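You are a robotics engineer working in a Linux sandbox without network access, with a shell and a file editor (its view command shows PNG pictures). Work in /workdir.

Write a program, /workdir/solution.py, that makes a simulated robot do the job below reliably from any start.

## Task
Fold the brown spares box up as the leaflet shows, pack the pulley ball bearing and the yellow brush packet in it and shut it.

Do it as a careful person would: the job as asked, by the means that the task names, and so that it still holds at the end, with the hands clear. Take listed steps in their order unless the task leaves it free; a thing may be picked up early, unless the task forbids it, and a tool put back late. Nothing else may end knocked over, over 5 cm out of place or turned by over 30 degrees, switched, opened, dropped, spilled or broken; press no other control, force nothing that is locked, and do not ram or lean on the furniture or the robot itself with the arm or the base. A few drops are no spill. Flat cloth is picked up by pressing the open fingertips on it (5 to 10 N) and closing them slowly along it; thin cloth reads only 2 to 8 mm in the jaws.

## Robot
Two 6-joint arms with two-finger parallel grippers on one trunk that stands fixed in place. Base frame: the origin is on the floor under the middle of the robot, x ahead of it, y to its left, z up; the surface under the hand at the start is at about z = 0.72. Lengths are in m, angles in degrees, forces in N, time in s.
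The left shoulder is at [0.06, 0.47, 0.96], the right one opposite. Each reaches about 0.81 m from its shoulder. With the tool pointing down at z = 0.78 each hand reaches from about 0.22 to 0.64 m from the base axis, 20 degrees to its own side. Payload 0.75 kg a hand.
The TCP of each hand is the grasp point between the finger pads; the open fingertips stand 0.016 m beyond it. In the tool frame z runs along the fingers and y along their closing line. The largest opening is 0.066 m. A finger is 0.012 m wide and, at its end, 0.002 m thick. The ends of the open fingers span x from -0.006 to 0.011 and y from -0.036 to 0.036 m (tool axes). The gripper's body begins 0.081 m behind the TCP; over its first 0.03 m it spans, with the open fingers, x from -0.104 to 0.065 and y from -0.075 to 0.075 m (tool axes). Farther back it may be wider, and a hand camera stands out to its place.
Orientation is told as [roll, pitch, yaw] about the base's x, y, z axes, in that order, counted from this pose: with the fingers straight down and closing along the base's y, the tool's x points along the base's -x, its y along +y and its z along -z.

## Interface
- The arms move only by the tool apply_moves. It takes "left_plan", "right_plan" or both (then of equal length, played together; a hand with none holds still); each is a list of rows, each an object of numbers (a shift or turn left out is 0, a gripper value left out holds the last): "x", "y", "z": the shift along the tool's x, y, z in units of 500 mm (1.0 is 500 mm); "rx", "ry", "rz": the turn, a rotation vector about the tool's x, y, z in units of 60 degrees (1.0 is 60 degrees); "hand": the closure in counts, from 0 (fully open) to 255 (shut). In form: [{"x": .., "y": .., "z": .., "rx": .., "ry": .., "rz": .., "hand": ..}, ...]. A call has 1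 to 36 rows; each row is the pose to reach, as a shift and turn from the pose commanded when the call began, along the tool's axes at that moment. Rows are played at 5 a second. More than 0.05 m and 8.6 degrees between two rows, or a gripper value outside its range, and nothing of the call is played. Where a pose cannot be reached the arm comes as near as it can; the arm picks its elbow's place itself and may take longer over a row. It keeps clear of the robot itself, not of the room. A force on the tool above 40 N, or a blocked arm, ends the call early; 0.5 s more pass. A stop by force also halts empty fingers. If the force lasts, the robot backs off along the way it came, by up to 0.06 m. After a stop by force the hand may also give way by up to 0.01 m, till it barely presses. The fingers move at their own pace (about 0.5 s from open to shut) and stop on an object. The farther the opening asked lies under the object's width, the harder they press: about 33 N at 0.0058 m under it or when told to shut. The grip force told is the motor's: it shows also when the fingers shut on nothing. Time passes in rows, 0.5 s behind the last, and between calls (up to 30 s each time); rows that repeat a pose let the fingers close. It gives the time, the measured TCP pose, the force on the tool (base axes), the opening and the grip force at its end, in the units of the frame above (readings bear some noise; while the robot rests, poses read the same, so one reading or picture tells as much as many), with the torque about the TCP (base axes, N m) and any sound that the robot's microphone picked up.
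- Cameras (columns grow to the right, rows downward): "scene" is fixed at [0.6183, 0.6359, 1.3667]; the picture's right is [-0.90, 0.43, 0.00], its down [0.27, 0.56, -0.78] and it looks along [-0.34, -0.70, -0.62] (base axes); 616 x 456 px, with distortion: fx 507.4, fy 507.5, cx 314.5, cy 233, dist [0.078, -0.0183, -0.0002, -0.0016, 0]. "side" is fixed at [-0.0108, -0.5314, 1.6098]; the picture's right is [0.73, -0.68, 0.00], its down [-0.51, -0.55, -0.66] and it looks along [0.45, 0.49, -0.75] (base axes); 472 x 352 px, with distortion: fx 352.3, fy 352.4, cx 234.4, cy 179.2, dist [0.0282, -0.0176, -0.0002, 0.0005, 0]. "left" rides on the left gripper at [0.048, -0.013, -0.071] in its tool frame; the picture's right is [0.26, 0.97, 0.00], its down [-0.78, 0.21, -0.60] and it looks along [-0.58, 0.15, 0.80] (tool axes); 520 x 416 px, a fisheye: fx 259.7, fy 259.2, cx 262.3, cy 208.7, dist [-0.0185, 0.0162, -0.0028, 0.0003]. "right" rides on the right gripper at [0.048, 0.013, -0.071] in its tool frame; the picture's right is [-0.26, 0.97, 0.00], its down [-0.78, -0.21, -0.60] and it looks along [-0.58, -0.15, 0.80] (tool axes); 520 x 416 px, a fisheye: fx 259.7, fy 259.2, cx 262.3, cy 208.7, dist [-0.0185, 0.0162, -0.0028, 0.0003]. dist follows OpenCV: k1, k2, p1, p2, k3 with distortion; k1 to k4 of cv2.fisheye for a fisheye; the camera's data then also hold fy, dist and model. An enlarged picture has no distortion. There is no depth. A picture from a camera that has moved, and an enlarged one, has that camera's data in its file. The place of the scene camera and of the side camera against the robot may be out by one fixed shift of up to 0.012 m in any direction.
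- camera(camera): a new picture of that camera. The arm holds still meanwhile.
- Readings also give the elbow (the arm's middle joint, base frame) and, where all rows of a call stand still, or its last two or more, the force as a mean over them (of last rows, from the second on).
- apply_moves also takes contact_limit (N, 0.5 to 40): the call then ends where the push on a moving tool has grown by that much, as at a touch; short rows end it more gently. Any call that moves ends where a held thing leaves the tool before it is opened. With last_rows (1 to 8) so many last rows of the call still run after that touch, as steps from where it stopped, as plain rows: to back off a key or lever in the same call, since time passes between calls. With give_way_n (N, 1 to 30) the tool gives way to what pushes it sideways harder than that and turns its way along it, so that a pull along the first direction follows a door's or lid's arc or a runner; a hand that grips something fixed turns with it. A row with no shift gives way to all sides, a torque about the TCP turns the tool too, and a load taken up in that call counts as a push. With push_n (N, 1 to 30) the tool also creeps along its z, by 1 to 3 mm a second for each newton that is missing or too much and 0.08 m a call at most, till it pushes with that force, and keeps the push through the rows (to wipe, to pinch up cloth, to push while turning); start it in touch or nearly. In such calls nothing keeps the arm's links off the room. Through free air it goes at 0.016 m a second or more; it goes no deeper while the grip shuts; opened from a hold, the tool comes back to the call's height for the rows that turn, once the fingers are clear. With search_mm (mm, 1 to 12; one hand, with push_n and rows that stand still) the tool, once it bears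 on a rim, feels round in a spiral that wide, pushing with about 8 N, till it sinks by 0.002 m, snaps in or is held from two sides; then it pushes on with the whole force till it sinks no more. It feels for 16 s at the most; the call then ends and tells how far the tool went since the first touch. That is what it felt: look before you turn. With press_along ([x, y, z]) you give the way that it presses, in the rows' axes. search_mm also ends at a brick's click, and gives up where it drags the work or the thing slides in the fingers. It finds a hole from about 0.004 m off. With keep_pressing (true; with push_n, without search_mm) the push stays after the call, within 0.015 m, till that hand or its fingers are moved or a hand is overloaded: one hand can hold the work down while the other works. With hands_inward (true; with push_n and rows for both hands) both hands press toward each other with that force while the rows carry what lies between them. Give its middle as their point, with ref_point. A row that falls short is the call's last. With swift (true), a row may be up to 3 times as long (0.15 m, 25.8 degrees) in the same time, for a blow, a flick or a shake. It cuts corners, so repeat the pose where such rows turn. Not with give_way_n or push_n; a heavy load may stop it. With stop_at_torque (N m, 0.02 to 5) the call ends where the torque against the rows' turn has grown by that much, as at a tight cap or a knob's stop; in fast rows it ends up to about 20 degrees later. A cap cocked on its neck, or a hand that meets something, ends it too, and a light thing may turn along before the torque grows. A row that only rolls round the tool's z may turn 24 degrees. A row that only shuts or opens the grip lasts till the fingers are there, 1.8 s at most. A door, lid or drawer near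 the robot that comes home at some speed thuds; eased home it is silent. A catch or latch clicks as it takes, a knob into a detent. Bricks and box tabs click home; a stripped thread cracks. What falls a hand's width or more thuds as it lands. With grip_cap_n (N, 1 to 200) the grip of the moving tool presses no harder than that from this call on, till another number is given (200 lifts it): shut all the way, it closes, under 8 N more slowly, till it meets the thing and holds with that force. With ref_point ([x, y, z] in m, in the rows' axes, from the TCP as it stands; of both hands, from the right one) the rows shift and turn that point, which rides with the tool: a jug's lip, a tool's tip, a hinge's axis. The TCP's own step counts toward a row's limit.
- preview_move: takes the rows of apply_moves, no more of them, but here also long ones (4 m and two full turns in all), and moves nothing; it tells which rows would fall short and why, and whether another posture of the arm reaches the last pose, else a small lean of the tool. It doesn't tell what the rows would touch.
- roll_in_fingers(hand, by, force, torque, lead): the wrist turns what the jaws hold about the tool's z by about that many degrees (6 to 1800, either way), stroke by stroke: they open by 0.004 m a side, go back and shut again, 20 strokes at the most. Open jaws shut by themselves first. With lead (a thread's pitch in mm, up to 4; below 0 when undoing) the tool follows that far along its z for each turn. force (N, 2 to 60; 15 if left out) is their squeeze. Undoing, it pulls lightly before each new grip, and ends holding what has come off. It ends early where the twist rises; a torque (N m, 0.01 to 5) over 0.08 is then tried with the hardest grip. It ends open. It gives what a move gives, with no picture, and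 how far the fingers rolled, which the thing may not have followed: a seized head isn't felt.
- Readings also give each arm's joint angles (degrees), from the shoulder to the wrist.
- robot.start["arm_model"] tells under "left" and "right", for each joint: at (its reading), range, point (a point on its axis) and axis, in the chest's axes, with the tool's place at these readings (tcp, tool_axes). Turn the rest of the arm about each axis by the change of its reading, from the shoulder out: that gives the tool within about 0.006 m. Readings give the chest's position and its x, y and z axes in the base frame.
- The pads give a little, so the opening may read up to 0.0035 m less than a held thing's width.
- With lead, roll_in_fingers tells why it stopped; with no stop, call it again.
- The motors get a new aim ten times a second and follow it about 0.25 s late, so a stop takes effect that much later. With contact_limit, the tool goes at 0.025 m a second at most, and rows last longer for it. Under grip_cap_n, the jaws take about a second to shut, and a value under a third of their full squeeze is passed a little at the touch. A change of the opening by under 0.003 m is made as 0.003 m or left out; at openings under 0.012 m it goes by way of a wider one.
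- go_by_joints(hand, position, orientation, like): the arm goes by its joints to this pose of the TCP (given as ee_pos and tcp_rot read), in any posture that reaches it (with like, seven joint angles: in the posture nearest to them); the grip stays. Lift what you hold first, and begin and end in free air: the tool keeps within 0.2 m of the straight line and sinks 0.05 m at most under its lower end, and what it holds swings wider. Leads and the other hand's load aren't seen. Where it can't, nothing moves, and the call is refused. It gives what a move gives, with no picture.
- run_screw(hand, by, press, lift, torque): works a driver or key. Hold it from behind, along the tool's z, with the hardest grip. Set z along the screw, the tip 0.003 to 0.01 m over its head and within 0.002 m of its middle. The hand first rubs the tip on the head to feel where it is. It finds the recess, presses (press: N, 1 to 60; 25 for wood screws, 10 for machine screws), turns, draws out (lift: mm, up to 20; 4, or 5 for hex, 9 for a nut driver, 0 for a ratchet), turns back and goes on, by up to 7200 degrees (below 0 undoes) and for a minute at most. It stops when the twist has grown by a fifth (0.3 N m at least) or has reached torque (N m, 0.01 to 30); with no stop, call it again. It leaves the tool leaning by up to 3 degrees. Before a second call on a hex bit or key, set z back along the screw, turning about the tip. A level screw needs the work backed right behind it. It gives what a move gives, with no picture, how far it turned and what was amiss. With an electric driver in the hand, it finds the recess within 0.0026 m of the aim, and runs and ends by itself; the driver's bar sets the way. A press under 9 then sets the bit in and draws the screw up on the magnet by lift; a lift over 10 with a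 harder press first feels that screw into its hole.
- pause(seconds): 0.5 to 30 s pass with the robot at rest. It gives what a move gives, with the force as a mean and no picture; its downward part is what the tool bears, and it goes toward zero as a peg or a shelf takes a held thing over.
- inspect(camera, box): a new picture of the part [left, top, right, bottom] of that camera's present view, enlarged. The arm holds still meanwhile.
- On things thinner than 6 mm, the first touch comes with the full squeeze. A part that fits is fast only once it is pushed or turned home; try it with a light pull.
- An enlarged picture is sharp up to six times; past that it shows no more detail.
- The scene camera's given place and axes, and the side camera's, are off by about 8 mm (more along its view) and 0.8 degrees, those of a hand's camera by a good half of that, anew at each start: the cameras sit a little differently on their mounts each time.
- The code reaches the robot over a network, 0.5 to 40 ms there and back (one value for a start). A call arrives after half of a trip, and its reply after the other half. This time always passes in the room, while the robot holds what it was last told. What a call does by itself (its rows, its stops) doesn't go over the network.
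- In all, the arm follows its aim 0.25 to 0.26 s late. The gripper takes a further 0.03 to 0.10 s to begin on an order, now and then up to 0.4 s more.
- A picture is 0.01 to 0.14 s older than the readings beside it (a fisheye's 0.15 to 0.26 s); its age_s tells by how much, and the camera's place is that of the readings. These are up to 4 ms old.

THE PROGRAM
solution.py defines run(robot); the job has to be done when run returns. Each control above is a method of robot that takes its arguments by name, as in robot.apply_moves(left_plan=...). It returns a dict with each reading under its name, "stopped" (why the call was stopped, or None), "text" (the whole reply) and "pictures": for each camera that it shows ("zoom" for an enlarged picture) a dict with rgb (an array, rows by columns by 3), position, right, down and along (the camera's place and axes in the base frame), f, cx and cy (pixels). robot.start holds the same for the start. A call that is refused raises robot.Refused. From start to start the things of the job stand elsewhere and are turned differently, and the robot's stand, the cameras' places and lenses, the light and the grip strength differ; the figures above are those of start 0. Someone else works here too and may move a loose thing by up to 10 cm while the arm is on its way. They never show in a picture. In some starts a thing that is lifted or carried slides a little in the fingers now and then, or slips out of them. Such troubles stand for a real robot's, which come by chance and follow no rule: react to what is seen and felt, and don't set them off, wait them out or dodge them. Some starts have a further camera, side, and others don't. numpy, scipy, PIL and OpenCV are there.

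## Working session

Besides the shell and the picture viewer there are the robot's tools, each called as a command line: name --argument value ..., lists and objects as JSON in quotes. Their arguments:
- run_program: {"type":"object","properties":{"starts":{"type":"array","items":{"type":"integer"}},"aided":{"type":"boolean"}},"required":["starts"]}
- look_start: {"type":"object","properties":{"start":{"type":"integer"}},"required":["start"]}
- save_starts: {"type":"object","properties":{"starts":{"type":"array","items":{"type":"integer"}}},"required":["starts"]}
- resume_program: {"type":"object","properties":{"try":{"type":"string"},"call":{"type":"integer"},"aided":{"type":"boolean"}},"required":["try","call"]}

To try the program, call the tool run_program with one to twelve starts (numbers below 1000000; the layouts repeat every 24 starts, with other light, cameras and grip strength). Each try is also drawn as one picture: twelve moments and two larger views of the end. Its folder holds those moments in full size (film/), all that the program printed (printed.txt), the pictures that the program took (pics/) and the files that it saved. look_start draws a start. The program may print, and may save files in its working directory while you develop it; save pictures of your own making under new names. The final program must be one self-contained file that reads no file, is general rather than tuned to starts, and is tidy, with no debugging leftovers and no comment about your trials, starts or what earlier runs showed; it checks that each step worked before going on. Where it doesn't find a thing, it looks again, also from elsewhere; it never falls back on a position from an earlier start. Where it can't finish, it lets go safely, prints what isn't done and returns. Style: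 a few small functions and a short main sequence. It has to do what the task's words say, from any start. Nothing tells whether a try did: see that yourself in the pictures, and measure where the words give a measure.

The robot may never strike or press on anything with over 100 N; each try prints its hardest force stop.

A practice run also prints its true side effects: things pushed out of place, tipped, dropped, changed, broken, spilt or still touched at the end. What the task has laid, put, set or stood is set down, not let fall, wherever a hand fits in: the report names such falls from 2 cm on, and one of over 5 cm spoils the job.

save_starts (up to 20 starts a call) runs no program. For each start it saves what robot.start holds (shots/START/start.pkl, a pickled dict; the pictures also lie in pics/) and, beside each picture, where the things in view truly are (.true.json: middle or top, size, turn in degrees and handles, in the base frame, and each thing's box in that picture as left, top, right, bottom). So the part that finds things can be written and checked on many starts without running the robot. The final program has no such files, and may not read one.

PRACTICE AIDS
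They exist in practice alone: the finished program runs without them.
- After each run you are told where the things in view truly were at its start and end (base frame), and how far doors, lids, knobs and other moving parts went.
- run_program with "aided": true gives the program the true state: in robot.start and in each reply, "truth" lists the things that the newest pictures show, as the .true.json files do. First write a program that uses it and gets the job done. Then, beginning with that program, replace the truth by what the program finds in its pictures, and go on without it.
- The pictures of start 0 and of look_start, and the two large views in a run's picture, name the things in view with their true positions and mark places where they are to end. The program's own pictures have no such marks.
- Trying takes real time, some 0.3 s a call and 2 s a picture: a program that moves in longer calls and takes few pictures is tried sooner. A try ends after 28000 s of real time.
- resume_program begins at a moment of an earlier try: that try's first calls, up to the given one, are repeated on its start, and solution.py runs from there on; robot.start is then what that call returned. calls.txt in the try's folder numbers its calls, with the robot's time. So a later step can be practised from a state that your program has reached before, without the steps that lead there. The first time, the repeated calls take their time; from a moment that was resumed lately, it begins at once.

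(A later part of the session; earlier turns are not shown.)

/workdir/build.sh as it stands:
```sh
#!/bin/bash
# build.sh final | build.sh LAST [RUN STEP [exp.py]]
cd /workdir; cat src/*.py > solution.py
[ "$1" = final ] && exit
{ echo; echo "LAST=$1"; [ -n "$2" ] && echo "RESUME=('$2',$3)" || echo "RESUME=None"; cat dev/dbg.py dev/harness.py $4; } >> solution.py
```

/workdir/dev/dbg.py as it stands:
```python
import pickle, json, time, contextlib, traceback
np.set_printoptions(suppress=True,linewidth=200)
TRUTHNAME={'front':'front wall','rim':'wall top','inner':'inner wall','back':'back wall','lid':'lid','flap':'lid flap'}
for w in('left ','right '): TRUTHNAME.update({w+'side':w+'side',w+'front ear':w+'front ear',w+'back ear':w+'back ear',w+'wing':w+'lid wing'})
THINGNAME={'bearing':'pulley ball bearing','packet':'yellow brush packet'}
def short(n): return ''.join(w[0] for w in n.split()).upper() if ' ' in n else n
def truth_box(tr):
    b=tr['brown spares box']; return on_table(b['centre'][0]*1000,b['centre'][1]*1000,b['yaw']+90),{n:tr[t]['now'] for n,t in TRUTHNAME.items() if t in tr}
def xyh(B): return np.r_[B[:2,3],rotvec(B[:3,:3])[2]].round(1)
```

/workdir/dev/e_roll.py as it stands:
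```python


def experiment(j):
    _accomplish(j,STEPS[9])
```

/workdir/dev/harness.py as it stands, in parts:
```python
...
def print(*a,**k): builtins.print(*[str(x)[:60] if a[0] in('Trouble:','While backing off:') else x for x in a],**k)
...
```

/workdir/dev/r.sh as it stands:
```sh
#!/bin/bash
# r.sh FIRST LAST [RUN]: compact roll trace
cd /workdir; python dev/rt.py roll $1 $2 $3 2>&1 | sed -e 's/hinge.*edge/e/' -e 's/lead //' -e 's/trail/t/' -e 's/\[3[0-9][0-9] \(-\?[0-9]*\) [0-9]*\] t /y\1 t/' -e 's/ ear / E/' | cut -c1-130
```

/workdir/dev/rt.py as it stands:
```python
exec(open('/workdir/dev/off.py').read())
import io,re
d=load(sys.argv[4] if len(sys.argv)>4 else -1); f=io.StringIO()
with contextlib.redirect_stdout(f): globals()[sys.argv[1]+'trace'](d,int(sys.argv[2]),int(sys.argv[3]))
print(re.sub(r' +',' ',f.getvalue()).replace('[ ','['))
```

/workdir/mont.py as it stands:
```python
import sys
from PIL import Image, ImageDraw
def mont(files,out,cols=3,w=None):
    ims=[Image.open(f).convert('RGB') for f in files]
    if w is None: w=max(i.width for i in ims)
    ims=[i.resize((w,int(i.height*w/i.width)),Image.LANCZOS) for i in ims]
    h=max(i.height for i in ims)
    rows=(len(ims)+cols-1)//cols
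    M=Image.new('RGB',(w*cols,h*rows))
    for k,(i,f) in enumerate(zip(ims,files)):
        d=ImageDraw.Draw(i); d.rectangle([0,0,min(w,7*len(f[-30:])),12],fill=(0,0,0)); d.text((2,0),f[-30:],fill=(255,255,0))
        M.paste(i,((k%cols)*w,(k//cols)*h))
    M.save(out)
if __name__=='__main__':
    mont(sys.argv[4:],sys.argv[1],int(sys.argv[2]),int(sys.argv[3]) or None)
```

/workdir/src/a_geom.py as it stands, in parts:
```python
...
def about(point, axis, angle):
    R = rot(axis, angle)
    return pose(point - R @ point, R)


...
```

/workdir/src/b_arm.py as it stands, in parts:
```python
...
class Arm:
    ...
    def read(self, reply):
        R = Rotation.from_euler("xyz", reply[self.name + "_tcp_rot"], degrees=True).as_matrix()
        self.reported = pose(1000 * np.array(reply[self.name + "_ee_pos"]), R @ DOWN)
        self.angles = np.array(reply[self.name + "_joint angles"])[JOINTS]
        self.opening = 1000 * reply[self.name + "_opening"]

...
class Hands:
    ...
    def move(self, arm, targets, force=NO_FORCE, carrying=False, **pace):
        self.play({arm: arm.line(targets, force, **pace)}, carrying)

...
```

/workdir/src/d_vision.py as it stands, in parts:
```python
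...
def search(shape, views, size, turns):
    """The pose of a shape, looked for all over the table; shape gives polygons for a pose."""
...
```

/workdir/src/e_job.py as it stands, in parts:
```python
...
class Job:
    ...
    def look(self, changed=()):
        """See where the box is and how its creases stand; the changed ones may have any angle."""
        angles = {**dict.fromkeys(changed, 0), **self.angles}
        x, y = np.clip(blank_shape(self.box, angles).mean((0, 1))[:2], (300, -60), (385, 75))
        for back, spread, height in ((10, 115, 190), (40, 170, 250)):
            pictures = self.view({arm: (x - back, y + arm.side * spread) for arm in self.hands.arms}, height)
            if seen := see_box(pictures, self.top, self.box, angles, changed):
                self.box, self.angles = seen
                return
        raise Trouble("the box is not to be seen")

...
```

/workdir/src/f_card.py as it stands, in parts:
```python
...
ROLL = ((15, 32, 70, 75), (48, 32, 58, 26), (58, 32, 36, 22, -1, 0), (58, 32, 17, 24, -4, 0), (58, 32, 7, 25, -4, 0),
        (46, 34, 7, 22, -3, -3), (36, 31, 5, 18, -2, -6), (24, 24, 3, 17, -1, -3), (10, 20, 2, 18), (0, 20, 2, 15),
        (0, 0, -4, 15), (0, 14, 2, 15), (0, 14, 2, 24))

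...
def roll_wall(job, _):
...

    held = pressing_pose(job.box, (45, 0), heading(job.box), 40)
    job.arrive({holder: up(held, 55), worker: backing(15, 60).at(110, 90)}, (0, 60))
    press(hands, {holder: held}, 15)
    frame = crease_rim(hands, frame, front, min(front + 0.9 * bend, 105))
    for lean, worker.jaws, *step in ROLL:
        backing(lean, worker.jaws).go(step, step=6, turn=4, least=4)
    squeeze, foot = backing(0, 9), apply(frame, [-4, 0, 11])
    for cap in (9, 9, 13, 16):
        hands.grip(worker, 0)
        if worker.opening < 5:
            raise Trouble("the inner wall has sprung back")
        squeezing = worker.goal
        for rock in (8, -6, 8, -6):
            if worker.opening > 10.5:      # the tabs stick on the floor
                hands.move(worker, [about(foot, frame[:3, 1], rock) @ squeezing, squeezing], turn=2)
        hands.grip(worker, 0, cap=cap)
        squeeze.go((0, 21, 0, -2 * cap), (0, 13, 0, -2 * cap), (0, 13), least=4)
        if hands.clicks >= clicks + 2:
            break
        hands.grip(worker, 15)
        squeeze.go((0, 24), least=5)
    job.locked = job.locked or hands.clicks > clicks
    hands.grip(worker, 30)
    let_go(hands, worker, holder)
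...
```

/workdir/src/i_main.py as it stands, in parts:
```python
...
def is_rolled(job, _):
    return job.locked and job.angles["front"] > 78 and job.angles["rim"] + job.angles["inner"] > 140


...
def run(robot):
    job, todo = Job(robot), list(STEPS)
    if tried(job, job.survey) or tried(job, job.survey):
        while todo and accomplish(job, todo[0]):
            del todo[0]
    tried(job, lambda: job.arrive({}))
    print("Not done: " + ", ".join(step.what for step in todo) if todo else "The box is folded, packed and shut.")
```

resume_program --try "062_start26" --call 264 --aided true

```text
start 26: the program ran to its end; ended at 828 s after 157 calls; force stops 0; side effects: none; picture: runs/073_start26/film.png
truly, at the start (base frame, m): brown spares box middle [0.382, 0.117, 0.721], turned -118.0 degrees; pulley ball bearing middle [0.453, 0.305, 0.731], turned 26.0 degrees; brown spares box inside top [0.384, 0.116, 0.723], turned -118.0 degrees; yellow brush packet middle [0.482, -0.14, 0.731], turned 180.0 degrees; brown spares box left front ear middle [0.357, 0.244, 0.721], turned to -0.0 degrees (shut 90.0, open 0.0); brown spares box right back ear middle [0.406, -0.01, 0.721], turned to 0.0 degrees (shut 90.0, open 0.0); brown spares box right side middle [0.335, 0.027, 0.721], turned to 0.0 degrees (shut 90.0, open 0.0); brown spares box left side middle [0.43, 0.206, 0.721], turned to 0.0 degrees (shut 90.0, open 0.0); brown spares box right lid wing middle [0.481, -0.039, 0.721], turned to 0.0 degrees (shut 90.0, open 0.0); brown spares box inner wall middle [0.27, 0.176, 0.721], turned to 0.0 degrees (shut 90.0, open 0.0); brown spares box wall top middle [0.29, 0.165, 0.721], turned to -0.0 degrees (shut 90.0, open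 0.0); brown spares box front wall middle [0.31, 0.155, 0.721], turned to -0.0 degrees (shut 90.0, open 0.0); brown spares box right front ear middle [0.262, 0.066, 0.721], turned to -0.0 degrees (shut 90.0, open 0.0); brown spares box back wall middle [0.454, 0.078, 0.721], turned to -0.0 degrees (shut 90.0, open 0.0); brown spares box left back ear middle [0.501, 0.168, 0.721], turned to 0.0 degrees (shut 90.0, open 0.0); brown spares box lid middle [0.521, 0.043, 0.721], turned to -0.0 degrees (shut 90.0, open 0.0)
truly, at the end (base frame, m): brown spares box middle [0.344, 0.012, 0.721], turned 0.0 degrees; pulley ball bearing middle [0.474, 0.352, 0.731], turned 26.0 degrees; brown spares box inside top [0.344, 0.014, 0.723], turned 0.0 degrees; yellow brush packet middle [0.523, -0.237, 0.731], turned 179.0 degrees; brown spares box wall top middle [0.344, -0.047, 0.761], turned to 82.5 degrees (shut 90.0, open 0.0); brown spares box inner wall middle [0.344, -0.043, 0.742], turned to 96.4 degrees (shut 90.0, open 0.0); brown spares box front wall middle [0.344, -0.05, 0.741], turned to 89.3 degrees (shut 90.0, open 0.0); brown spares box left front ear middle [0.286, -0.046, 0.742], turned to 89.5 degrees (shut 90.0, open 0.0); brown spares box right front ear middle [0.402, -0.047, 0.742], turned to 89.5 degrees (shut 90.0, open 0.0); brown spares box lid middle [0.345, 0.169, 0.722], turned to -0.1 degrees (shut 90.0, open 0.0); brown spares box left side middle [0.262, 0.012, 0.741], turned to 88.4 degrees (shut 90.0, open 0.0); brown spares box left back ear middle [0.285, 0.072, 0.741], turned to 86.1 degrees (shut 90.0, open 0.0); brown spares box left lid wing middle [0.254, 0.172, 0.722], turned to 0.0 degrees (shut 90.0, open 0.0); brown spares box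 back wall middle [0.345, 0.093, 0.722], turned to 0.1 degrees (shut 90.0, open 0.0); brown spares box lid flap middle [0.345, 0.241, 0.722], turned to -0.0 degrees (shut 90.0, open 0.0); brown spares box right back ear middle [0.405, 0.071, 0.741], turned to 85.8 degrees (shut 90.0, open 0.0)
truly, parts that move: brown spares box left front ear turns from 90 (shut) to 0 (open) degrees: -0 at the start, -0 to 93.2 on the way, 89.5 at the end; brown spares box right back ear turns from 90 (shut) to 0 (open) degrees: 0 at the start, 0 to 85.9 on the way, 85.8 at the end; brown spares box right side turns from 90 (shut) to 0 (open) degrees: 0 at the start, 0 to 90.1 on the way, 88.4 at the end; brown spares box left side turns from 90 (shut) to 0 (open) degrees: 0 at the start, 0 to 90.1 on the way, 88.4 at the end; brown spares box right lid wing turns from 90 (shut) to 0 (open) degrees: 0 at the start, 0 to 0 on the way, 0 at the end; brown spares box inner wall turns from 90 (shut) to 0 (open) degrees: 0 at the start, 0 to 111.4 on the way, 96.4 at the end; brown spares box wall top turns from 90 (shut) to 0 (open) degrees: -0 at the start, -0 to 97.8 on the way, 82.5 at the end; brown spares box front wall turns from 90 (shut) to 0 (open) degrees: -0 at the start, -0.2 to 90.5 on the way, 89.3 at the end
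```

```bash
cd /workdir && cat runs/073*/log.txt; dev/r.sh 270 330
```

```text
  * call 290 stopped row 4 (right hand): the held thing left the tool; the commanded 
  * call 291 stopped row 1 (right hand): the held thing left the tool; the commanded 
  * call 293 stopped row 4 (right hand): the held thing left the tool; the commanded 
  * call 303 heard click, click
  #313 look [343.3  18.9  90.4] off [1.3 1.9 0.4] pur 0.99 front=87(89) rim=40(82) inner=98(96)
Trouble: the right hand has no hold of the card
  #331 look [344.   17.5  90.3] off [1.  1.5 0.3] pur 0.99 front=88(89) rim=40(82) inner=98(96)
Trouble: the right hand has no hold of the card
  #349 look [344.3  16.2  90.1] off [1.3 2.2 0.1] pur 0.99 front=88(89) rim=40(82) inner=98(96)
Trouble: the right hand has no hold of the card
  #367 look [344.9  15.7  90. ] off [1.9 1.7 0. ] pur 0.99 front=88(89) rim=39(82) inner=98(96)
Trouble: the right hand has no hold of the card
  #385 look [344.9  15.3  89.9] off [ 0.9  2.3 -0.1] pur 0.99 front=88(89) rim=42(82) inner=97(96)
Trouble: the right hand has no hold of the card
  #403 look [345.6  14.5  89.9] off [ 1.6  2.5 -0.1] pur 1.00 front=87(89) rim=41(82) inner=97(96)
Trouble: the right hand has no hold of the card
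  #421 look [345.8  13.6  89.7] off [ 1.8  1.6 -0.3] pur 1.00 front=88(89) rim=39(82) inner=98(96) LBE=90(86)
calls 421 sim 828 real 336 cpu 6 00:14:56
END front=89 rim=82 inner=96 back=0 lid=-0 flap=-0 LS=88 LFE=90 LBE=86 LW=0 RS=88 RFE=90 RBE=86 RW=0
270 [10 40] [9 39] t [12 40] F [10 5] op2 | 72 6 13 E88 e [12 82] y17 t0 
271 [38 3] [35 3] t [41 2] F [-1 18] op3 | -0 50 28 E88 e [51 42] y17 t0 
272 [32 6] [31 5] t [44 2] F [1 14] op12 | 4 27 31 E88 e [62 40] y17 t0 
273 [38 3] [35 3] t [41 2] F [1 15] op3 | -0 53 25 E88 e [51 43] y17 t0 
274 [37 4] [34 3] t [41 4] F [10 19] op3 | -0 71 27 E88 e [37 44] y17 t0 
275 [37 4] [36 2] t [40 6] F [13 22] op3 | -0 92 35 E88 e [17 37] y17 t0 
276 [37 4] [36 2] t [40 5] F [12 23] op3 | -0 93 34 E88 e [17 37] y17 t0 
277 [22 35] [17 36] t [24 35] F [18 3] op2 | 51 48 12 E88 e [11 73] y17 t0 
278 [2 43] [0 41] t [4 44] F [20 4] op2 | 83 20 6 E88 e [-9 82] y17 t0 
279 [0 44] [0 41] t [3 44] F [17 4] op2 | 85 18 5 E89 e [-9 82] y17 t0 
280 [23 33] [23 32] t [25 34] F [-17 -4] op2 | 48 56 7 E89 e [12 71] y17 t0 
281 [6 28] [5 26] t [45 40] F [-1 -4] op40 | 46 45 17 E89 e [16 71] y17 t0 
282 [-13 82] [-14 82] t [25 95] F [0 -6] op40 | 46 45 17 E89 e [16 71] y17 t0 
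283 [39 83] [38 83] t [70 75] F [-9 -5] op32 | 46 45 17 E89 e [16 71] y17 t0 
284 [37 47] [35 50] t [59 23] F [-2 3] op32 | 46 45 17 E89 e [16 71] y17 t0 
285 [18 47] [18 49] t [35 20] F [5 7] op32 | 52 51 22 E89 e [1 69] y17 t0 
286 [-5 51] [-1 51] t [12 24] F [8 4] op32 | 76 54 24 E89 e [-28 61] y17 t0 
287 [-15 51] [-11 52] t [2 24] F [9 6] op32 | 86 51 25 E89 e [-37 57] y17 t0 
288 [-20 46] [-17 46] t [3 23] F [3 -3] op32 | 87 63 29 E89 e [-40 44] y17 t0 
289 [-24 36] [-22 37] t [2 17] F [4 5] op32 | 87 78 39 E91 e [-38 28] y17 t0 
290 [-22 27] [-20 27] t [0 17] F [-2 2] op24 | 90 90 48 E93 e [-31 13] y17 t0 
291 [-21 27] [-20 27] t [1 17] F [3 2] op24 | 90 91 47 E92 e [-31 13] y17 t0 
292 [-22 27] [-20 27] t [0 17] F [4 6] op24 | 90 91 46 E93 e [-32 14] y17 t0 
293 [-19 24] [-19 21] t [0 20] F [4 0] op20 | 89 97 52 E91 e [-25 9] y17 t0 
294 [-19 23] [-19 21] t [1 20] F [14 2] op20 | 89 97 52 E90 e [-26 9] y17 t0 
295 [-20 20] [-19 15] t [0 20] F [18 8] op20 | 90 98 54 E90 e [-24 7] y17 t0 
296 [-17 21] [-14 15] t [0 21] F [-13 -4] op17 | 88 96 62 E89 e [-21 7] y17 t0 
297 [-17 21] [-15 15] t [1 21] F [6 1] op18 | 88 96 62 E89 e [-21 7] y17 t0 
298 [-17 25] [-15 24] t [0 25] F [-3 -10] op17 | 88 95 62 E89 e [-21 7] y17 t2 
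299 [-17 28] [-14 24] t [-1 28] F [-10 -8] op16 | 88 90 70 E89 e [-19 7] y17 t3 
300 [-12 28] [-12 24] t [-1 28] F [16 3] op11 | 89 73 99 E89 e [-12 7] y17 t3 
301 [-9 23] [-10 24] t [0 23] F [-14 -8] op8 | 90 69 111 E90 e [-6 6] y17 t0 
302 [-9 24] [-10 24] t [0 24] F [-13 -8] op9 | 90 69 111 E90 e [-6 6] y17 t0 
303 [-9 9] [-10 13] t [0 9] F [6 -2] op9 | 89 83 98 E90 e [-6 5] y17 t0 click, click
304 [-19 10] [-21 13] t [11 10] F [6 0] op30 | 89 82 96 E90 e [-7 5] y17 t0 
305 [-24 68] [-21 63] t [6 68] F [-4 -6] op30 | 89 82 96 E90 e [-7 5] y17 t0 
306 [-24 69] [-21 63] t [6 68] F [-4 -6] op30 | 89 82 96 E90 e [-7 5] y17 t0 
307 [-13 96] [-21 63] t [17 97] F [-4 -6] op30 | 89 82 96 E90 e [-7 5] y17 t0 
308 [-13 118] [-13 119] t [17 119] F [0 -7] op30 | 89 82 96 E90 e [-7 5] y17 t0 
309 [-13 175] [-14 174] t [53 175] F [-11 -3] op66 | 89 82 96 E90 e [-7 5] y17 t0 
310 [-13 175] [-14 174] t [53 175] F [-11 -2] op66 | 89 82 96 E90 e [-7 5] y17 t0 
312 [-12 175] [-14 174] t [54 175] F [-10 -3] op66 | 89 82 96 E90 e [-7 5] y17 t0 
314 [52 104] [50 106] t [109 89] F [0 4] op60 | 89 82 96 E90 e [-7 5] y17 t0 
315 [51 104] [49 106] t [108 88] F [-2 2] op60 | 89 82 96 E90 e [-7 5] y16 t0 
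316 [-34 43] [-33 42] t [24 58] F [-3 4] op60 | 89 82 96 E90 e [-7 5] y16 t0 
317 [4 41] [4 43] t [18 40] F [-12 -6] op14 | 89 82 96 E90 e [-7 5] y16 t0 
318 [3 41] [4 40] t [17 39] F [2 4] op14 | 89 82 96 E90 e [-7 5] y16 t0 
319 [11 38] [11 39] t [11 38] F [4 3] op0 | 89 82 96 E90 e [-7 5] y16 t0 
320 [10 38] [10 38] t [10 38] F [-3 -1] op0 | 89 82 96 E90 e [-7 5] y15 t0 
321 [10 38] [10 38] t [10 38] F [-3 -2] op0 | 89 82 96 E90 e [-7 5] y15 t0 
322 [13 72] [13 73] t [13 72] F [-1 -7] op0 | 89 82 96 E90 e [-7 5] y16 t0 
323 [13 112] [13 113] t [13 112] F [-1 -7] op0 | 89 82 96 E90 e [-7 5] y16 t0 
324 [13 113] [13 113] t [13 113] F [-1 -7] op0 | 89 82 96 E90 e [-7 5] y16 t0 
325 [14 113] [13 113] t [14 113] F [-5 2] op0 | 89 82 96 E90 e [-7 5] y16 t0 
326 [15 119] [14 119] t [15 119] F [-2 -6] op0 | 89 82 96 E90 e [-7 5] y16 t0 
327 [-17 177] [-16 174] t [49 176] F [1 -5] op66 | 89 82 96 E90 e [-7 5] y16 t0 
328 [-17 177] [-16 174] t [49 176] F [1 -4] op66 | 89 82 96 E90 e [-7 5] y16 t0 
330 [-17 178] [-16 174] t [49 178] F [-1 -5] op66 | 89 82 96 E90 e [-7 5] y16 t0 
```

```bash
cd /workdir && grep -n "STEP 9\|click" runs/070_start47/log.txt runs/070_start49/log.txt; dev/r.sh 292 303 071_start26; python - <<'E'
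import subprocess,re
for s in(47,49):
    t=open(f'/workdir/runs/070_start{s}/log.txt').read(); n=int(re.search(r'call (\d+) heard click',t)[1])
    print(s); print(subprocess.run(f'/workdir/dev/r.sh {n-26} {n} 070_start{s}',shell=True,capture_output=True,text=True).stdout)
E
```

```text
runs/070_start47/log.txt:32:STEP 9 roll the inner wall in call 301 t=631
runs/070_start47/log.txt:36:  * call 351 heard click, click
runs/070_start49/log.txt:32:STEP 9 roll the inner wall in call 302 t=628
runs/070_start49/log.txt:34:  * call 351 heard click, click
292 [-21 27] [-20 28] t [0 18] F [7 2] op24 | 87 93 47 E89 e [-30 14] y17 t0 
293 [-18 26] [-17 25] t [1 22] F [12 2] op19 | 88 96 54 E90 e [-25 9] y17 t1 
294 [-16 26] [-14 24] t [0 26] F [14 2] op16 | 88 96 61 E89 e [-21 7] y17 t1 
295 [-15 26] [-14 24] t [0 26] F [3 3] op15 | 88 96 62 E89 e [-21 7] y17 t1 
296 [-14 29] [-12 24] t [0 29] F [16 6] op15 | 88 95 62 E89 e [-21 7] y18 t2 
297 [-13 27] [-11 24] t [0 27] F [-12 -4] op13 | 90 79 84 E90 e [-17 7] y18 t0 
298 [-9 28] [-9 24] t [0 28] F [16 4] op9 | 90 69 109 E90 e [-8 6] y18 t0 
299 [-9 28] [-9 24] t [0 28] F [15 3] op9 | 90 69 109 E90 e [-8 6] y18 t0 
300 [-8 14] [-9 13] t [1 14] F [13 4] op9 | 90 85 96 E90 e [-6 5] y18 t0 click, click
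301 [-21 14] [-19 13] t [9 14] F [7 2] op30 | 89 84 95 E90 e [-7 5] y18 t0 
302 [-20 67] [-19 63] t [10 66] F [-1 -6] op30 | 89 84 95 E90 e [-7 5] y18 t0 
303 [-20 67] [-19 63] t [10 67] F [-1 -7] op30 | 89 84 95 E90 e [-7 5] y18 t0 

47
325 [-21 45] [-20 45] t [0 23] F [8 -1] op31 | 91 63 29 E96 e [-43 42] y14 t0 
326 [-21 41] [-20 38] t [1 18] F [2 2] op31 | 91 72 34 E97 e [-42 32] y14 t0 
327 [-22 39] [-20 39] t [0 16] F [11 14] op32 | 91 72 38 E97 e [-41 29] y14 t0 
328 [-17 31] [-18 33] t [2 11] F [0 2] op27 | 88 96 40 E90 e [-32 15] y14 t0 
329 [-18 28] [-17 33] t [0 10] F [1 12] op26 | 88 98 50 E89 e [-26 9] y14 t0 
330 [-19 25] [-19 26] t [2 13] F [2 -2] op24 | 88 97 47 E89 e [-28 11] y14 t0 
331 [-16 25] [-15 23] t [0 21] F [-3 0] op17 | 88 97 60 E89 e [-21 7] y14 t1 
332 [-15 25] [-15 23] t [1 21] F [6 3] op17 | 88 97 60 E89 e [-21 7] y14 t1 
333 [-15 26] [-14 24] t [2 26] F [12 3] op17 | 88 97 60 E89 e [-21 7] y14 t2 
334 [-16 27] [-14 24] t [1 27] F [11 2] op16 | 88 97 60 E89 e [-21 7] y14 t2 
335 [-15 27] [-14 24] t [0 27] F [15 4] op16 | 88 96 61 E89 e [-21 7] y13 t1 
336 [-12 26] [-13 24] t [2 26] F [-11 -7] op15 | 89 89 70 E89 e [-19 7] y14 t0 
337 [-12 29] [-12 24] t [1 29] F [15 6] op13 | 89 83 80 E90 e [-17 7] y14 t0 
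338 [-11 28] [-11 24] t [1 28] F [-10 -3] op12 | 90 72 97 E91 e [-14 7] y14 t0 
339 [-11 28] [-11 24] t [1 28] F [-10 -4] op12 | 90 72 96 E91 e [-13 7] y14 t0 
340 [-14 12] [-13 13] t [1 12] F [2 1] op15 | 89 75 94 E89 e [-13 7] y14 t0 
341 [-15 12] [-13 13] t [2 12] F [1 1] op16 | 88 77 90 E89 e [-14 7] y14 t0 
342 [-15 22] [-14 24] t [1 22] F [-7 -10] op16 | 88 77 91 E89 e [-14 7] y13 t4 
343 [-13 25] [-12 24] t [-1 25] F [-13 -8] op12 | 89 72 99 E89 e [-12 7] y13 t5 
344 [-11 26] [-11 24] t [-2 26] F [14 0] op9 | 90 70 108 E90 e [-8 6] y13 t5 
345 [-9 25] [-10 24] t [0 25] F [3 2] op10 | 90 70 108 E90 e [-8 6] y14 t4 
346 [-9 9] [-10 13] t [1 9] F [0 1] op10 | 90 70 108 E90 e [-8 6] y14 t0 
347 [-14 9] [-13 13] t [1 9] F [5 -2] op15 | 89 73 98 E90 e [-12 7] y14 t0 
348 [-15 23] [-13 24] t [0 23] F [-12 -10] op15 | 89 73 97 E90 e [-13 7] y14 t6 
349 [-11 24] [-10 24] t [-1 24] F [-4 -4] op10 | 90 70 107 E90 e [-8 6] y14 t6 
350 [-10 24] [-10 24] t [0 24] F [-1 -4] op10 | 90 70 109 E90 e [-7 6] y14 t7 
351 [-8 7] [-10 13] t [0 7] F [7 1] op9 | 90 80 101 E90 e [-6 5] y13 t0 click, click


49
325 [-20 51] [-18 53] t [-2 22] F [14 7] op33 | 91 61 1 E99 e [-40 60] y13 t0 
326 [-24 47] [-23 45] t [-2 24] F [6 -2] op33 | 91 69 6 E101 e [-43 51] y13 t0 
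327 [-23 37] [-23 39] t [-1 14] F [-1 1] op32 | 91 98 8 E95 e [-42 29] y13 t0 
328 [-24 37] [-23 39] t [-2 14] F [10 10] op32 | 91 98 9 E95 e [-42 29] y13 t0 
329 [-22 30] [-21 34] t [-1 9] F [1 13] op30 | 91 99 32 E93 e [-34 15] y13 t0 
330 [-23 28] [-21 26] t [-2 16] F [1 2] op24 | 90 98 37 E92 e [-32 13] y13 t0 
331 [-20 25] [-19 24] t [-1 19] F [11 2] op20 | 90 98 50 E91 e [-26 8] y13 t0 
332 [-19 26] [-16 24] t [-2 26] F [11 1] op17 | 90 98 55 E90 e [-23 7] y13 t1 
333 [-18 26] [-16 24] t [-2 26] F [14 3] op16 | 90 98 56 E90 e [-22 7] y13 t2 
334 [-17 28] [-15 24] t [-2 28] F [14 3] op15 | 88 98 59 E90 e [-21 7] y13 t1 
335 [-15 26] [-14 24] t [-1 26] F [-13 -5] op15 | 89 93 64 E90 e [-21 7] y14 t0 
336 [-14 28] [-14 24] t [0 28] F [17 5] op14 | 88 94 65 E89 e [-20 7] y14 t0 
337 [-15 29] [-13 24] t [-1 29] F [-12 -4] op13 | 90 87 72 E90 e [-20 7] y14 t0 
338 [-14 29] [-14 24] t [-1 29] F [-12 -5] op14 | 89 88 71 E90 e [-20 7] y14 t0 
339 [-18 18] [-15 13] t [0 17] F [10 4] op18 | 88 92 68 E89 e [-20 7] y14 t0 
340 [-18 18] [-15 13] t [-1 18] F [6 5] op18 | 88 91 68 E89 e [-20 7] y14 t0 
341 [-19 24] [-15 24] t [-1 24] F [-13 -11] op17 | 88 91 69 E89 e [-19 7] y14 t3 
342 [-18 26] [-15 24] t [-2 25] F [-13 -10] op16 | 88 88 74 E89 e [-18 7] y13 t4 
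343 [-15 27] [-14 24] t [-2 27] F [13 2] op13 | 89 75 95 E89 e [-13 7] y13 t3 
344 [-11 23] [-11 24] t [-1 23] F [-15 -8] op10 | 90 70 106 E90 e [-9 6] y14 t1 
345 [-10 24] [-11 24] t [-1 24] F [-4 -8] op9 | 90 70 108 E90 e [-8 6] y14 t2 
346 [-10 8] [-12 13] t [-1 8] F [-2 -2] op9 | 90 71 109 E90 e [-6 6] y13 t0 
347 [-14 9] [-15 13] t [1 9] F [-2 -1] op15 | 90 70 108 E90 e [-8 6] y13 t0 
348 [-16 26] [-15 24] t [-1 25] F [-8 -7] op15 | 90 70 108 E90 e [-8 6] y13 t0 
349 [-10 26] [-11 24] t [-2 26] F [-2 0] op8 | 90 68 112 E90 e [-6 7] y13 t0 
350 [-11 26] [-12 24] t [-2 26] F [-6 0] op9 | 90 68 112 E90 e [-6 7] y13 t0 
351 [-9 3] [-12 13] t [-1 3] F [-5 -5] op9 | 89 85 96 E90 e [-6 5] y13 t0 click, click
```

```bash
cd /workdir && python - <<'E'
p='src/f_card.py'; s=open(p).read()
s=s.replace('''(24, 24, 3, 17, -1, -3), (10, 20, 2, 18), (0, 20, 2, 15),
        (0, 0, -4, 15), (0, 14, 2, 15), (0, 14, 2, 24))''','''(24, 24, 3, 17, -1, -3), (10, 18, 2, 21), (0, 14, 2, 24))''')
s=s.replace('''        for rock in (8, -6, 8, -6):
            if worker.opening > 10.5:      # the tabs stick on the floor
                hands.move(worker, [about(foot, frame[:3, 1], rock) @ squeezing, squeezing], turn=2)
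''','''        for rock in (-7, 12) * 3:
            if worker.opening > 10.5:      # the tabs stick on the floor
                hands.move(worker, about(foot, frame[:3, 1], rock) @ squeezing, turn=2)
        hands.move(worker, squeezing, turn=2)
''')
s=s.replace("for cap in (9, 9, 13, 16):","for cap in (9, 9, 13, 13, 16):")
open(p,'w').write(s)
p='src/e_job.py'; s=open(p).read()
s=s.replace('''        angles = {**dict.fromkeys(changed, 0), **self.angles}
''','''        changed = [name for name in changed if not (self.locked and name in ("rim", "inner"))]
        angles = {**dict.fromkeys(changed, 0), **self.angles}
''')
open(p,'w').write(s)
p='src/i_main.py'; s=open(p).read()
s=s.replace('''job.locked and job.angles["front"] > 78 and job.angles["rim"] + job.angles["inner"] > 140''','''job.locked and job.angles["front"] > 78''')
open(p,'w').write(s)
E
grep -n -A3 "^ROLL" old/v2_070/f_card.py old/v2_070/src/f_card.py 2>/dev/null; ./build.sh 9 062_start26 9 dev/e_roll.py
```

```text
old/v2_070/f_card.py:16:ROLL = ((15, 32, 70, 75), (48, 32, 58, 26), (58, 32, 36, 22, -1, 0), (58, 32, 16, 24, -4, 0), (58, 32, 2, 25, -5, 0),
old/v2_070/f_card.py-17-        (46, 32, 2, 22, -4, -2), (46, 31, 2, 16, -2, -6), (46, 28, 2, 13, 0, -14),
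old/v2_070/f_card.py-18-        (30, 23, 2, 14, 0, -6), (15, 18, 2, 19), (0, 14, 2, 24))
old/v2_070/f_card.py-19-
```

resume_program --try "062_start26" --call 264 --aided true

```text
start 26: the program ran to its end; ended at 654 s after 47 calls; force stops 0; side effects: none; picture: runs/074_start26/film.png
truly, at the start (base frame, m): brown spares box middle [0.382, 0.117, 0.721], turned -118.0 degrees; pulley ball bearing middle [0.453, 0.305, 0.731], turned 26.0 degrees; brown spares box inside top [0.384, 0.116, 0.723], turned -118.0 degrees; yellow brush packet middle [0.482, -0.14, 0.731], turned 180.0 degrees; brown spares box left front ear middle [0.357, 0.244, 0.721], turned to -0.0 degrees (shut 90.0, open 0.0); brown spares box right back ear middle [0.406, -0.01, 0.721], turned to 0.0 degrees (shut 90.0, open 0.0); brown spares box right side middle [0.335, 0.027, 0.721], turned to 0.0 degrees (shut 90.0, open 0.0); brown spares box left side middle [0.43, 0.206, 0.721], turned to 0.0 degrees (shut 90.0, open 0.0); brown spares box right lid wing middle [0.481, -0.039, 0.721], turned to 0.0 degrees (shut 90.0, open 0.0); brown spares box inner wall middle [0.27, 0.176, 0.721], turned to 0.0 degrees (shut 90.0, open 0.0); brown spares box wall top middle [0.29, 0.165, 0.721], turned to -0.0 degrees (shut 90.0, open 0.0); brown spares box front wall middle [0.31, 0.155, 0.721], turned to -0.0 degrees (shut 90.0, open 0.0); brown spares box right front ear middle [0.262, 0.066, 0.721], turned to -0.0 degrees (shut 90.0, open 0.0); brown spares box back wall middle [0.454, 0.078, 0.721], turned to -0.0 degrees (shut 90.0, open 0.0); brown spares box left back ear middle [0.501, 0.168, 0.721], turned to 0.0 degrees (shut 90.0, open 0.0);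 brown spares box lid middle [0.521, 0.043, 0.721], turned to -0.0 degrees (shut 90.0, open 0.0)
truly, at the end (base frame, m): brown spares box middle [0.343, 0.018, 0.721], turned 1.0 degrees; pulley ball bearing middle [0.474, 0.352, 0.731], turned 26.0 degrees; brown spares box inside top [0.343, 0.02, 0.723], turned 1.0 degrees; yellow brush packet middle [0.523, -0.237, 0.731], turned 179.0 degrees; brown spares box wall top middle [0.343, -0.04, 0.761], turned to 80.3 degrees (shut 90.0, open 0.0); brown spares box left front ear middle [0.285, -0.041, 0.742], turned to 89.5 degrees (shut 90.0, open 0.0); brown spares box inner wall middle [0.343, -0.037, 0.742], turned to 98.5 degrees (shut 90.0, open 0.0); brown spares box front wall middle [0.343, -0.044, 0.741], turned to 89.3 degrees (shut 90.0, open 0.0); brown spares box right front ear middle [0.401, -0.04, 0.742], turned to 89.5 degrees (shut 90.0, open 0.0); brown spares box lid middle [0.341, 0.175, 0.722], turned to -0.2 degrees (shut 90.0, open 0.0); brown spares box left side middle [0.261, 0.017, 0.741], turned to 88.4 degrees (shut 90.0, open 0.0); brown spares box left back ear middle [0.282, 0.077, 0.741], turned to 86.1 degrees (shut 90.0, open 0.0); brown spares box left lid wing middle [0.25, 0.177, 0.722], turned to 0.0 degrees (shut 90.0, open 0.0); brown spares box back wall middle [0.342, 0.099, 0.722], turned to 0.1 degrees (shut 90.0, open 0.0); brown spares box lid flap middle [0.34, 0.247, 0.722], turned to -0.0 degrees (shut 90.0, open 0.0); brown spares box right back ear middle [0.402, 0.079, 0.741], turned to 85.8 degrees (shut 90.0, open 0.0)
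truly, parts that move: brown spares box left front ear turns from 90 (shut) to 0 (open) degrees: -0 at the start, -0 to 93.4 on the way, 89.5 at the end; brown spares box right back ear turns from 90 (shut) to 0 (open) degrees: 0 at the start, 0 to 85.9 on the way, 85.8 at the end; brown spares box right side turns from 90 (shut) to 0 (open) degrees: 0 at the start, 0 to 90.1 on the way, 88.4 at the end; brown spares box left side turns from 90 (shut) to 0 (open) degrees: 0 at the start, 0 to 90.1 on the way, 88.4 at the end; brown spares box right lid wing turns from 90 (shut) to 0 (open) degrees: 0 at the start, 0 to 0 on the way, 0 at the end; brown spares box inner wall turns from 90 (shut) to 0 (open) degrees: 0 at the start, 0 to 109.4 on the way, 98.5 at the end; brown spares box wall top turns from 90 (shut) to 0 (open) degrees: -0 at the start, -0 to 97.9 on the way, 80.3 at the end; brown spares box front wall turns from 90 (shut) to 0 (open) degrees: -0 at the start, -0.2 to 90.8 on the way, 89.3 at the end
```

```bash
cd /workdir && cat runs/074*/log.txt; dev/r.sh 292 308
```

```text
  * call 290 stopped row 4 (right hand): the held thing left the tool; the commanded 
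  * call 292 stopped row 3 (right hand): the held thing left the tool; the commanded 
  * call 298 heard click, click
  #311 look [344.   19.4  90.7] off [ 1.   1.4 -0.3] pur 0.99 front=88(89) rim=80(80) inner=99(98)
calls 311 sim 654 real 125 cpu 1 00:19:22
END front=89 rim=80 inner=98 back=0 lid=-0 flap=-0 LS=88 LFE=90 LBE=86 LW=0 RS=88 RFE=90 RBE=86 RW=0
292 [-16 24] [-16 24] t [0 20] F [-5 2] op16 | 89 98 58 E90 e [-22 7] y17 t0 
293 [-15 26] [-15 24] t [0 23] F [15 4] op16 | 88 98 58 E89 e [-21 7] y18 t1 
294 [-15 27] [-13 24] t [1 26] F [15 3] op16 | 88 98 58 E89 e [-21 7] y18 t1 
295 [-16 27] [-13 24] t [0 27] F [6 4] op16 | 88 96 61 E89 e [-21 7] y18 t1 
296 [-17 30] [-15 23] t [-1 32] F [19 7] op16 | 91 89 68 E90 e [-21 7] y18 t3 
297 [-10 28] [-8 25] t [0 25] F [-12 -4] op11 | 89 63 109 E90 e [-11 8] y18 t0 
298 [-10 28] [-11 23] t [-1 29] F [22 7] op9 | 91 80 101 E90 e [-6 5] y18 t2 click, click
299 [-8 26] [-9 24] t [0 26] F [-12 -6] op8 | 90 75 105 E90 e [-6 6] y19 t0 
300 [-8 26] [-9 24] t [1 26] F [-10 -8] op9 | 90 75 105 E90 e [-6 6] y19 t0 
301 [-9 8] [-9 13] t [0 8] F [4 -2] op9 | 90 80 100 E90 e [-6 5] y18 t0 
302 [-19 8] [-20 13] t [11 8] F [0 -1] op30 | 89 80 98 E90 e [-7 5] y18 t0 
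303 [-22 69] [-20 63] t [8 68] F [0 -7] op30 | 89 80 98 E90 e [-7 5] y18 t0 
304 [-22 70] [-20 63] t [8 69] F [0 -6] op30 | 89 80 98 E90 e [-7 5] y18 t0 
305 [-12 96] [-20 63] t [18 97] F [-1 -7] op30 | 89 80 98 E90 e [-7 5] y18 t0 
306 [-12 118] [-12 119] t [18 119] F [-1 -7] op30 | 89 80 98 E90 e [-7 5] y18 t0 
307 [-13 174] [-14 174] t [53 174] F [-13 -1] op66 | 89 80 98 E90 e [-7 5] y18 t0 
308 [-13 175] [-14 174] t [53 175] F [-12 -1] op66 | 89 80 98 E90 e [-7 5] y18 t0 
```

```bash
cd /workdir
ls /workdir; ls /workdir/*.png /tmp/*.png 2>/dev/null | head -30; ls runs/003* runs/003*/pics | head -40
```

```text
build.sh
dev
mont.py
old
pics
runs
shots
show.sh
solution.py
src
start0
/tmp/m.png
/tmp/m2.png
runs/003_start1:
calls.txt
film
film.png
pics
printed.txt
solution.py

runs/003_start1/pics:
000_left.json
000_left.png
000_right.json
000_right.png
000_scene.json
000_scene.png
000_side.json
000_side.png
001_zoom.json
001_zoom.png
002_zoom.json
002_zoom.png
003_zoom.json
003_zoom.png
004_zoom.json
004_zoom.png
005_zoom.json
005_zoom.png
```

```bash
cd /workdir && ls pics; python mont.py /tmp/m.png 3 500 runs/003_start1/pics/00[1-5]_zoom.png
```

```text
leaf_m.png
```

View /tmp/m.png

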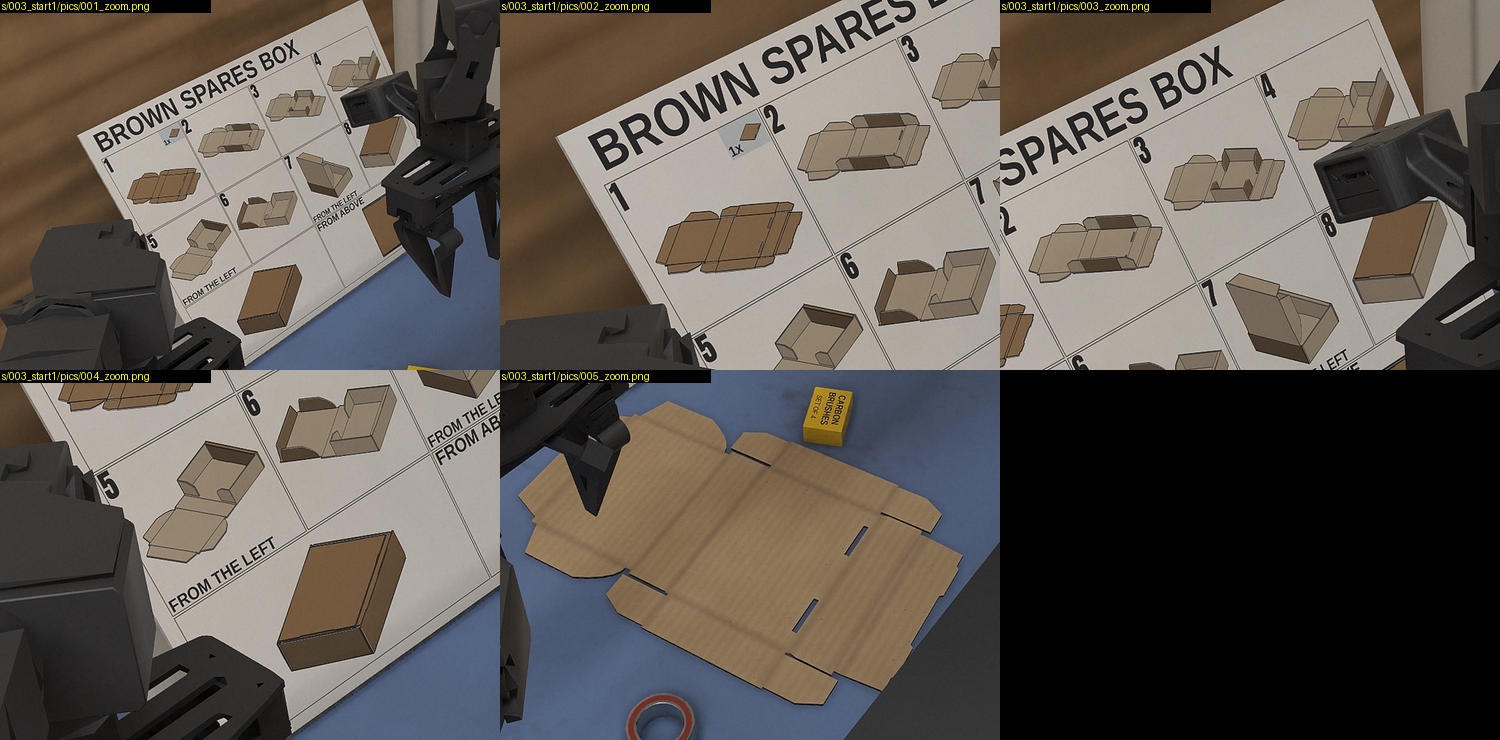

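```bash
cd /workdir && ./build.sh 99 && python -c "
import ast;ast.parse(open('solution.py').read())" && python -m pyflakes solution.py 2>/dev/null | head
```

```text
(no output)
```

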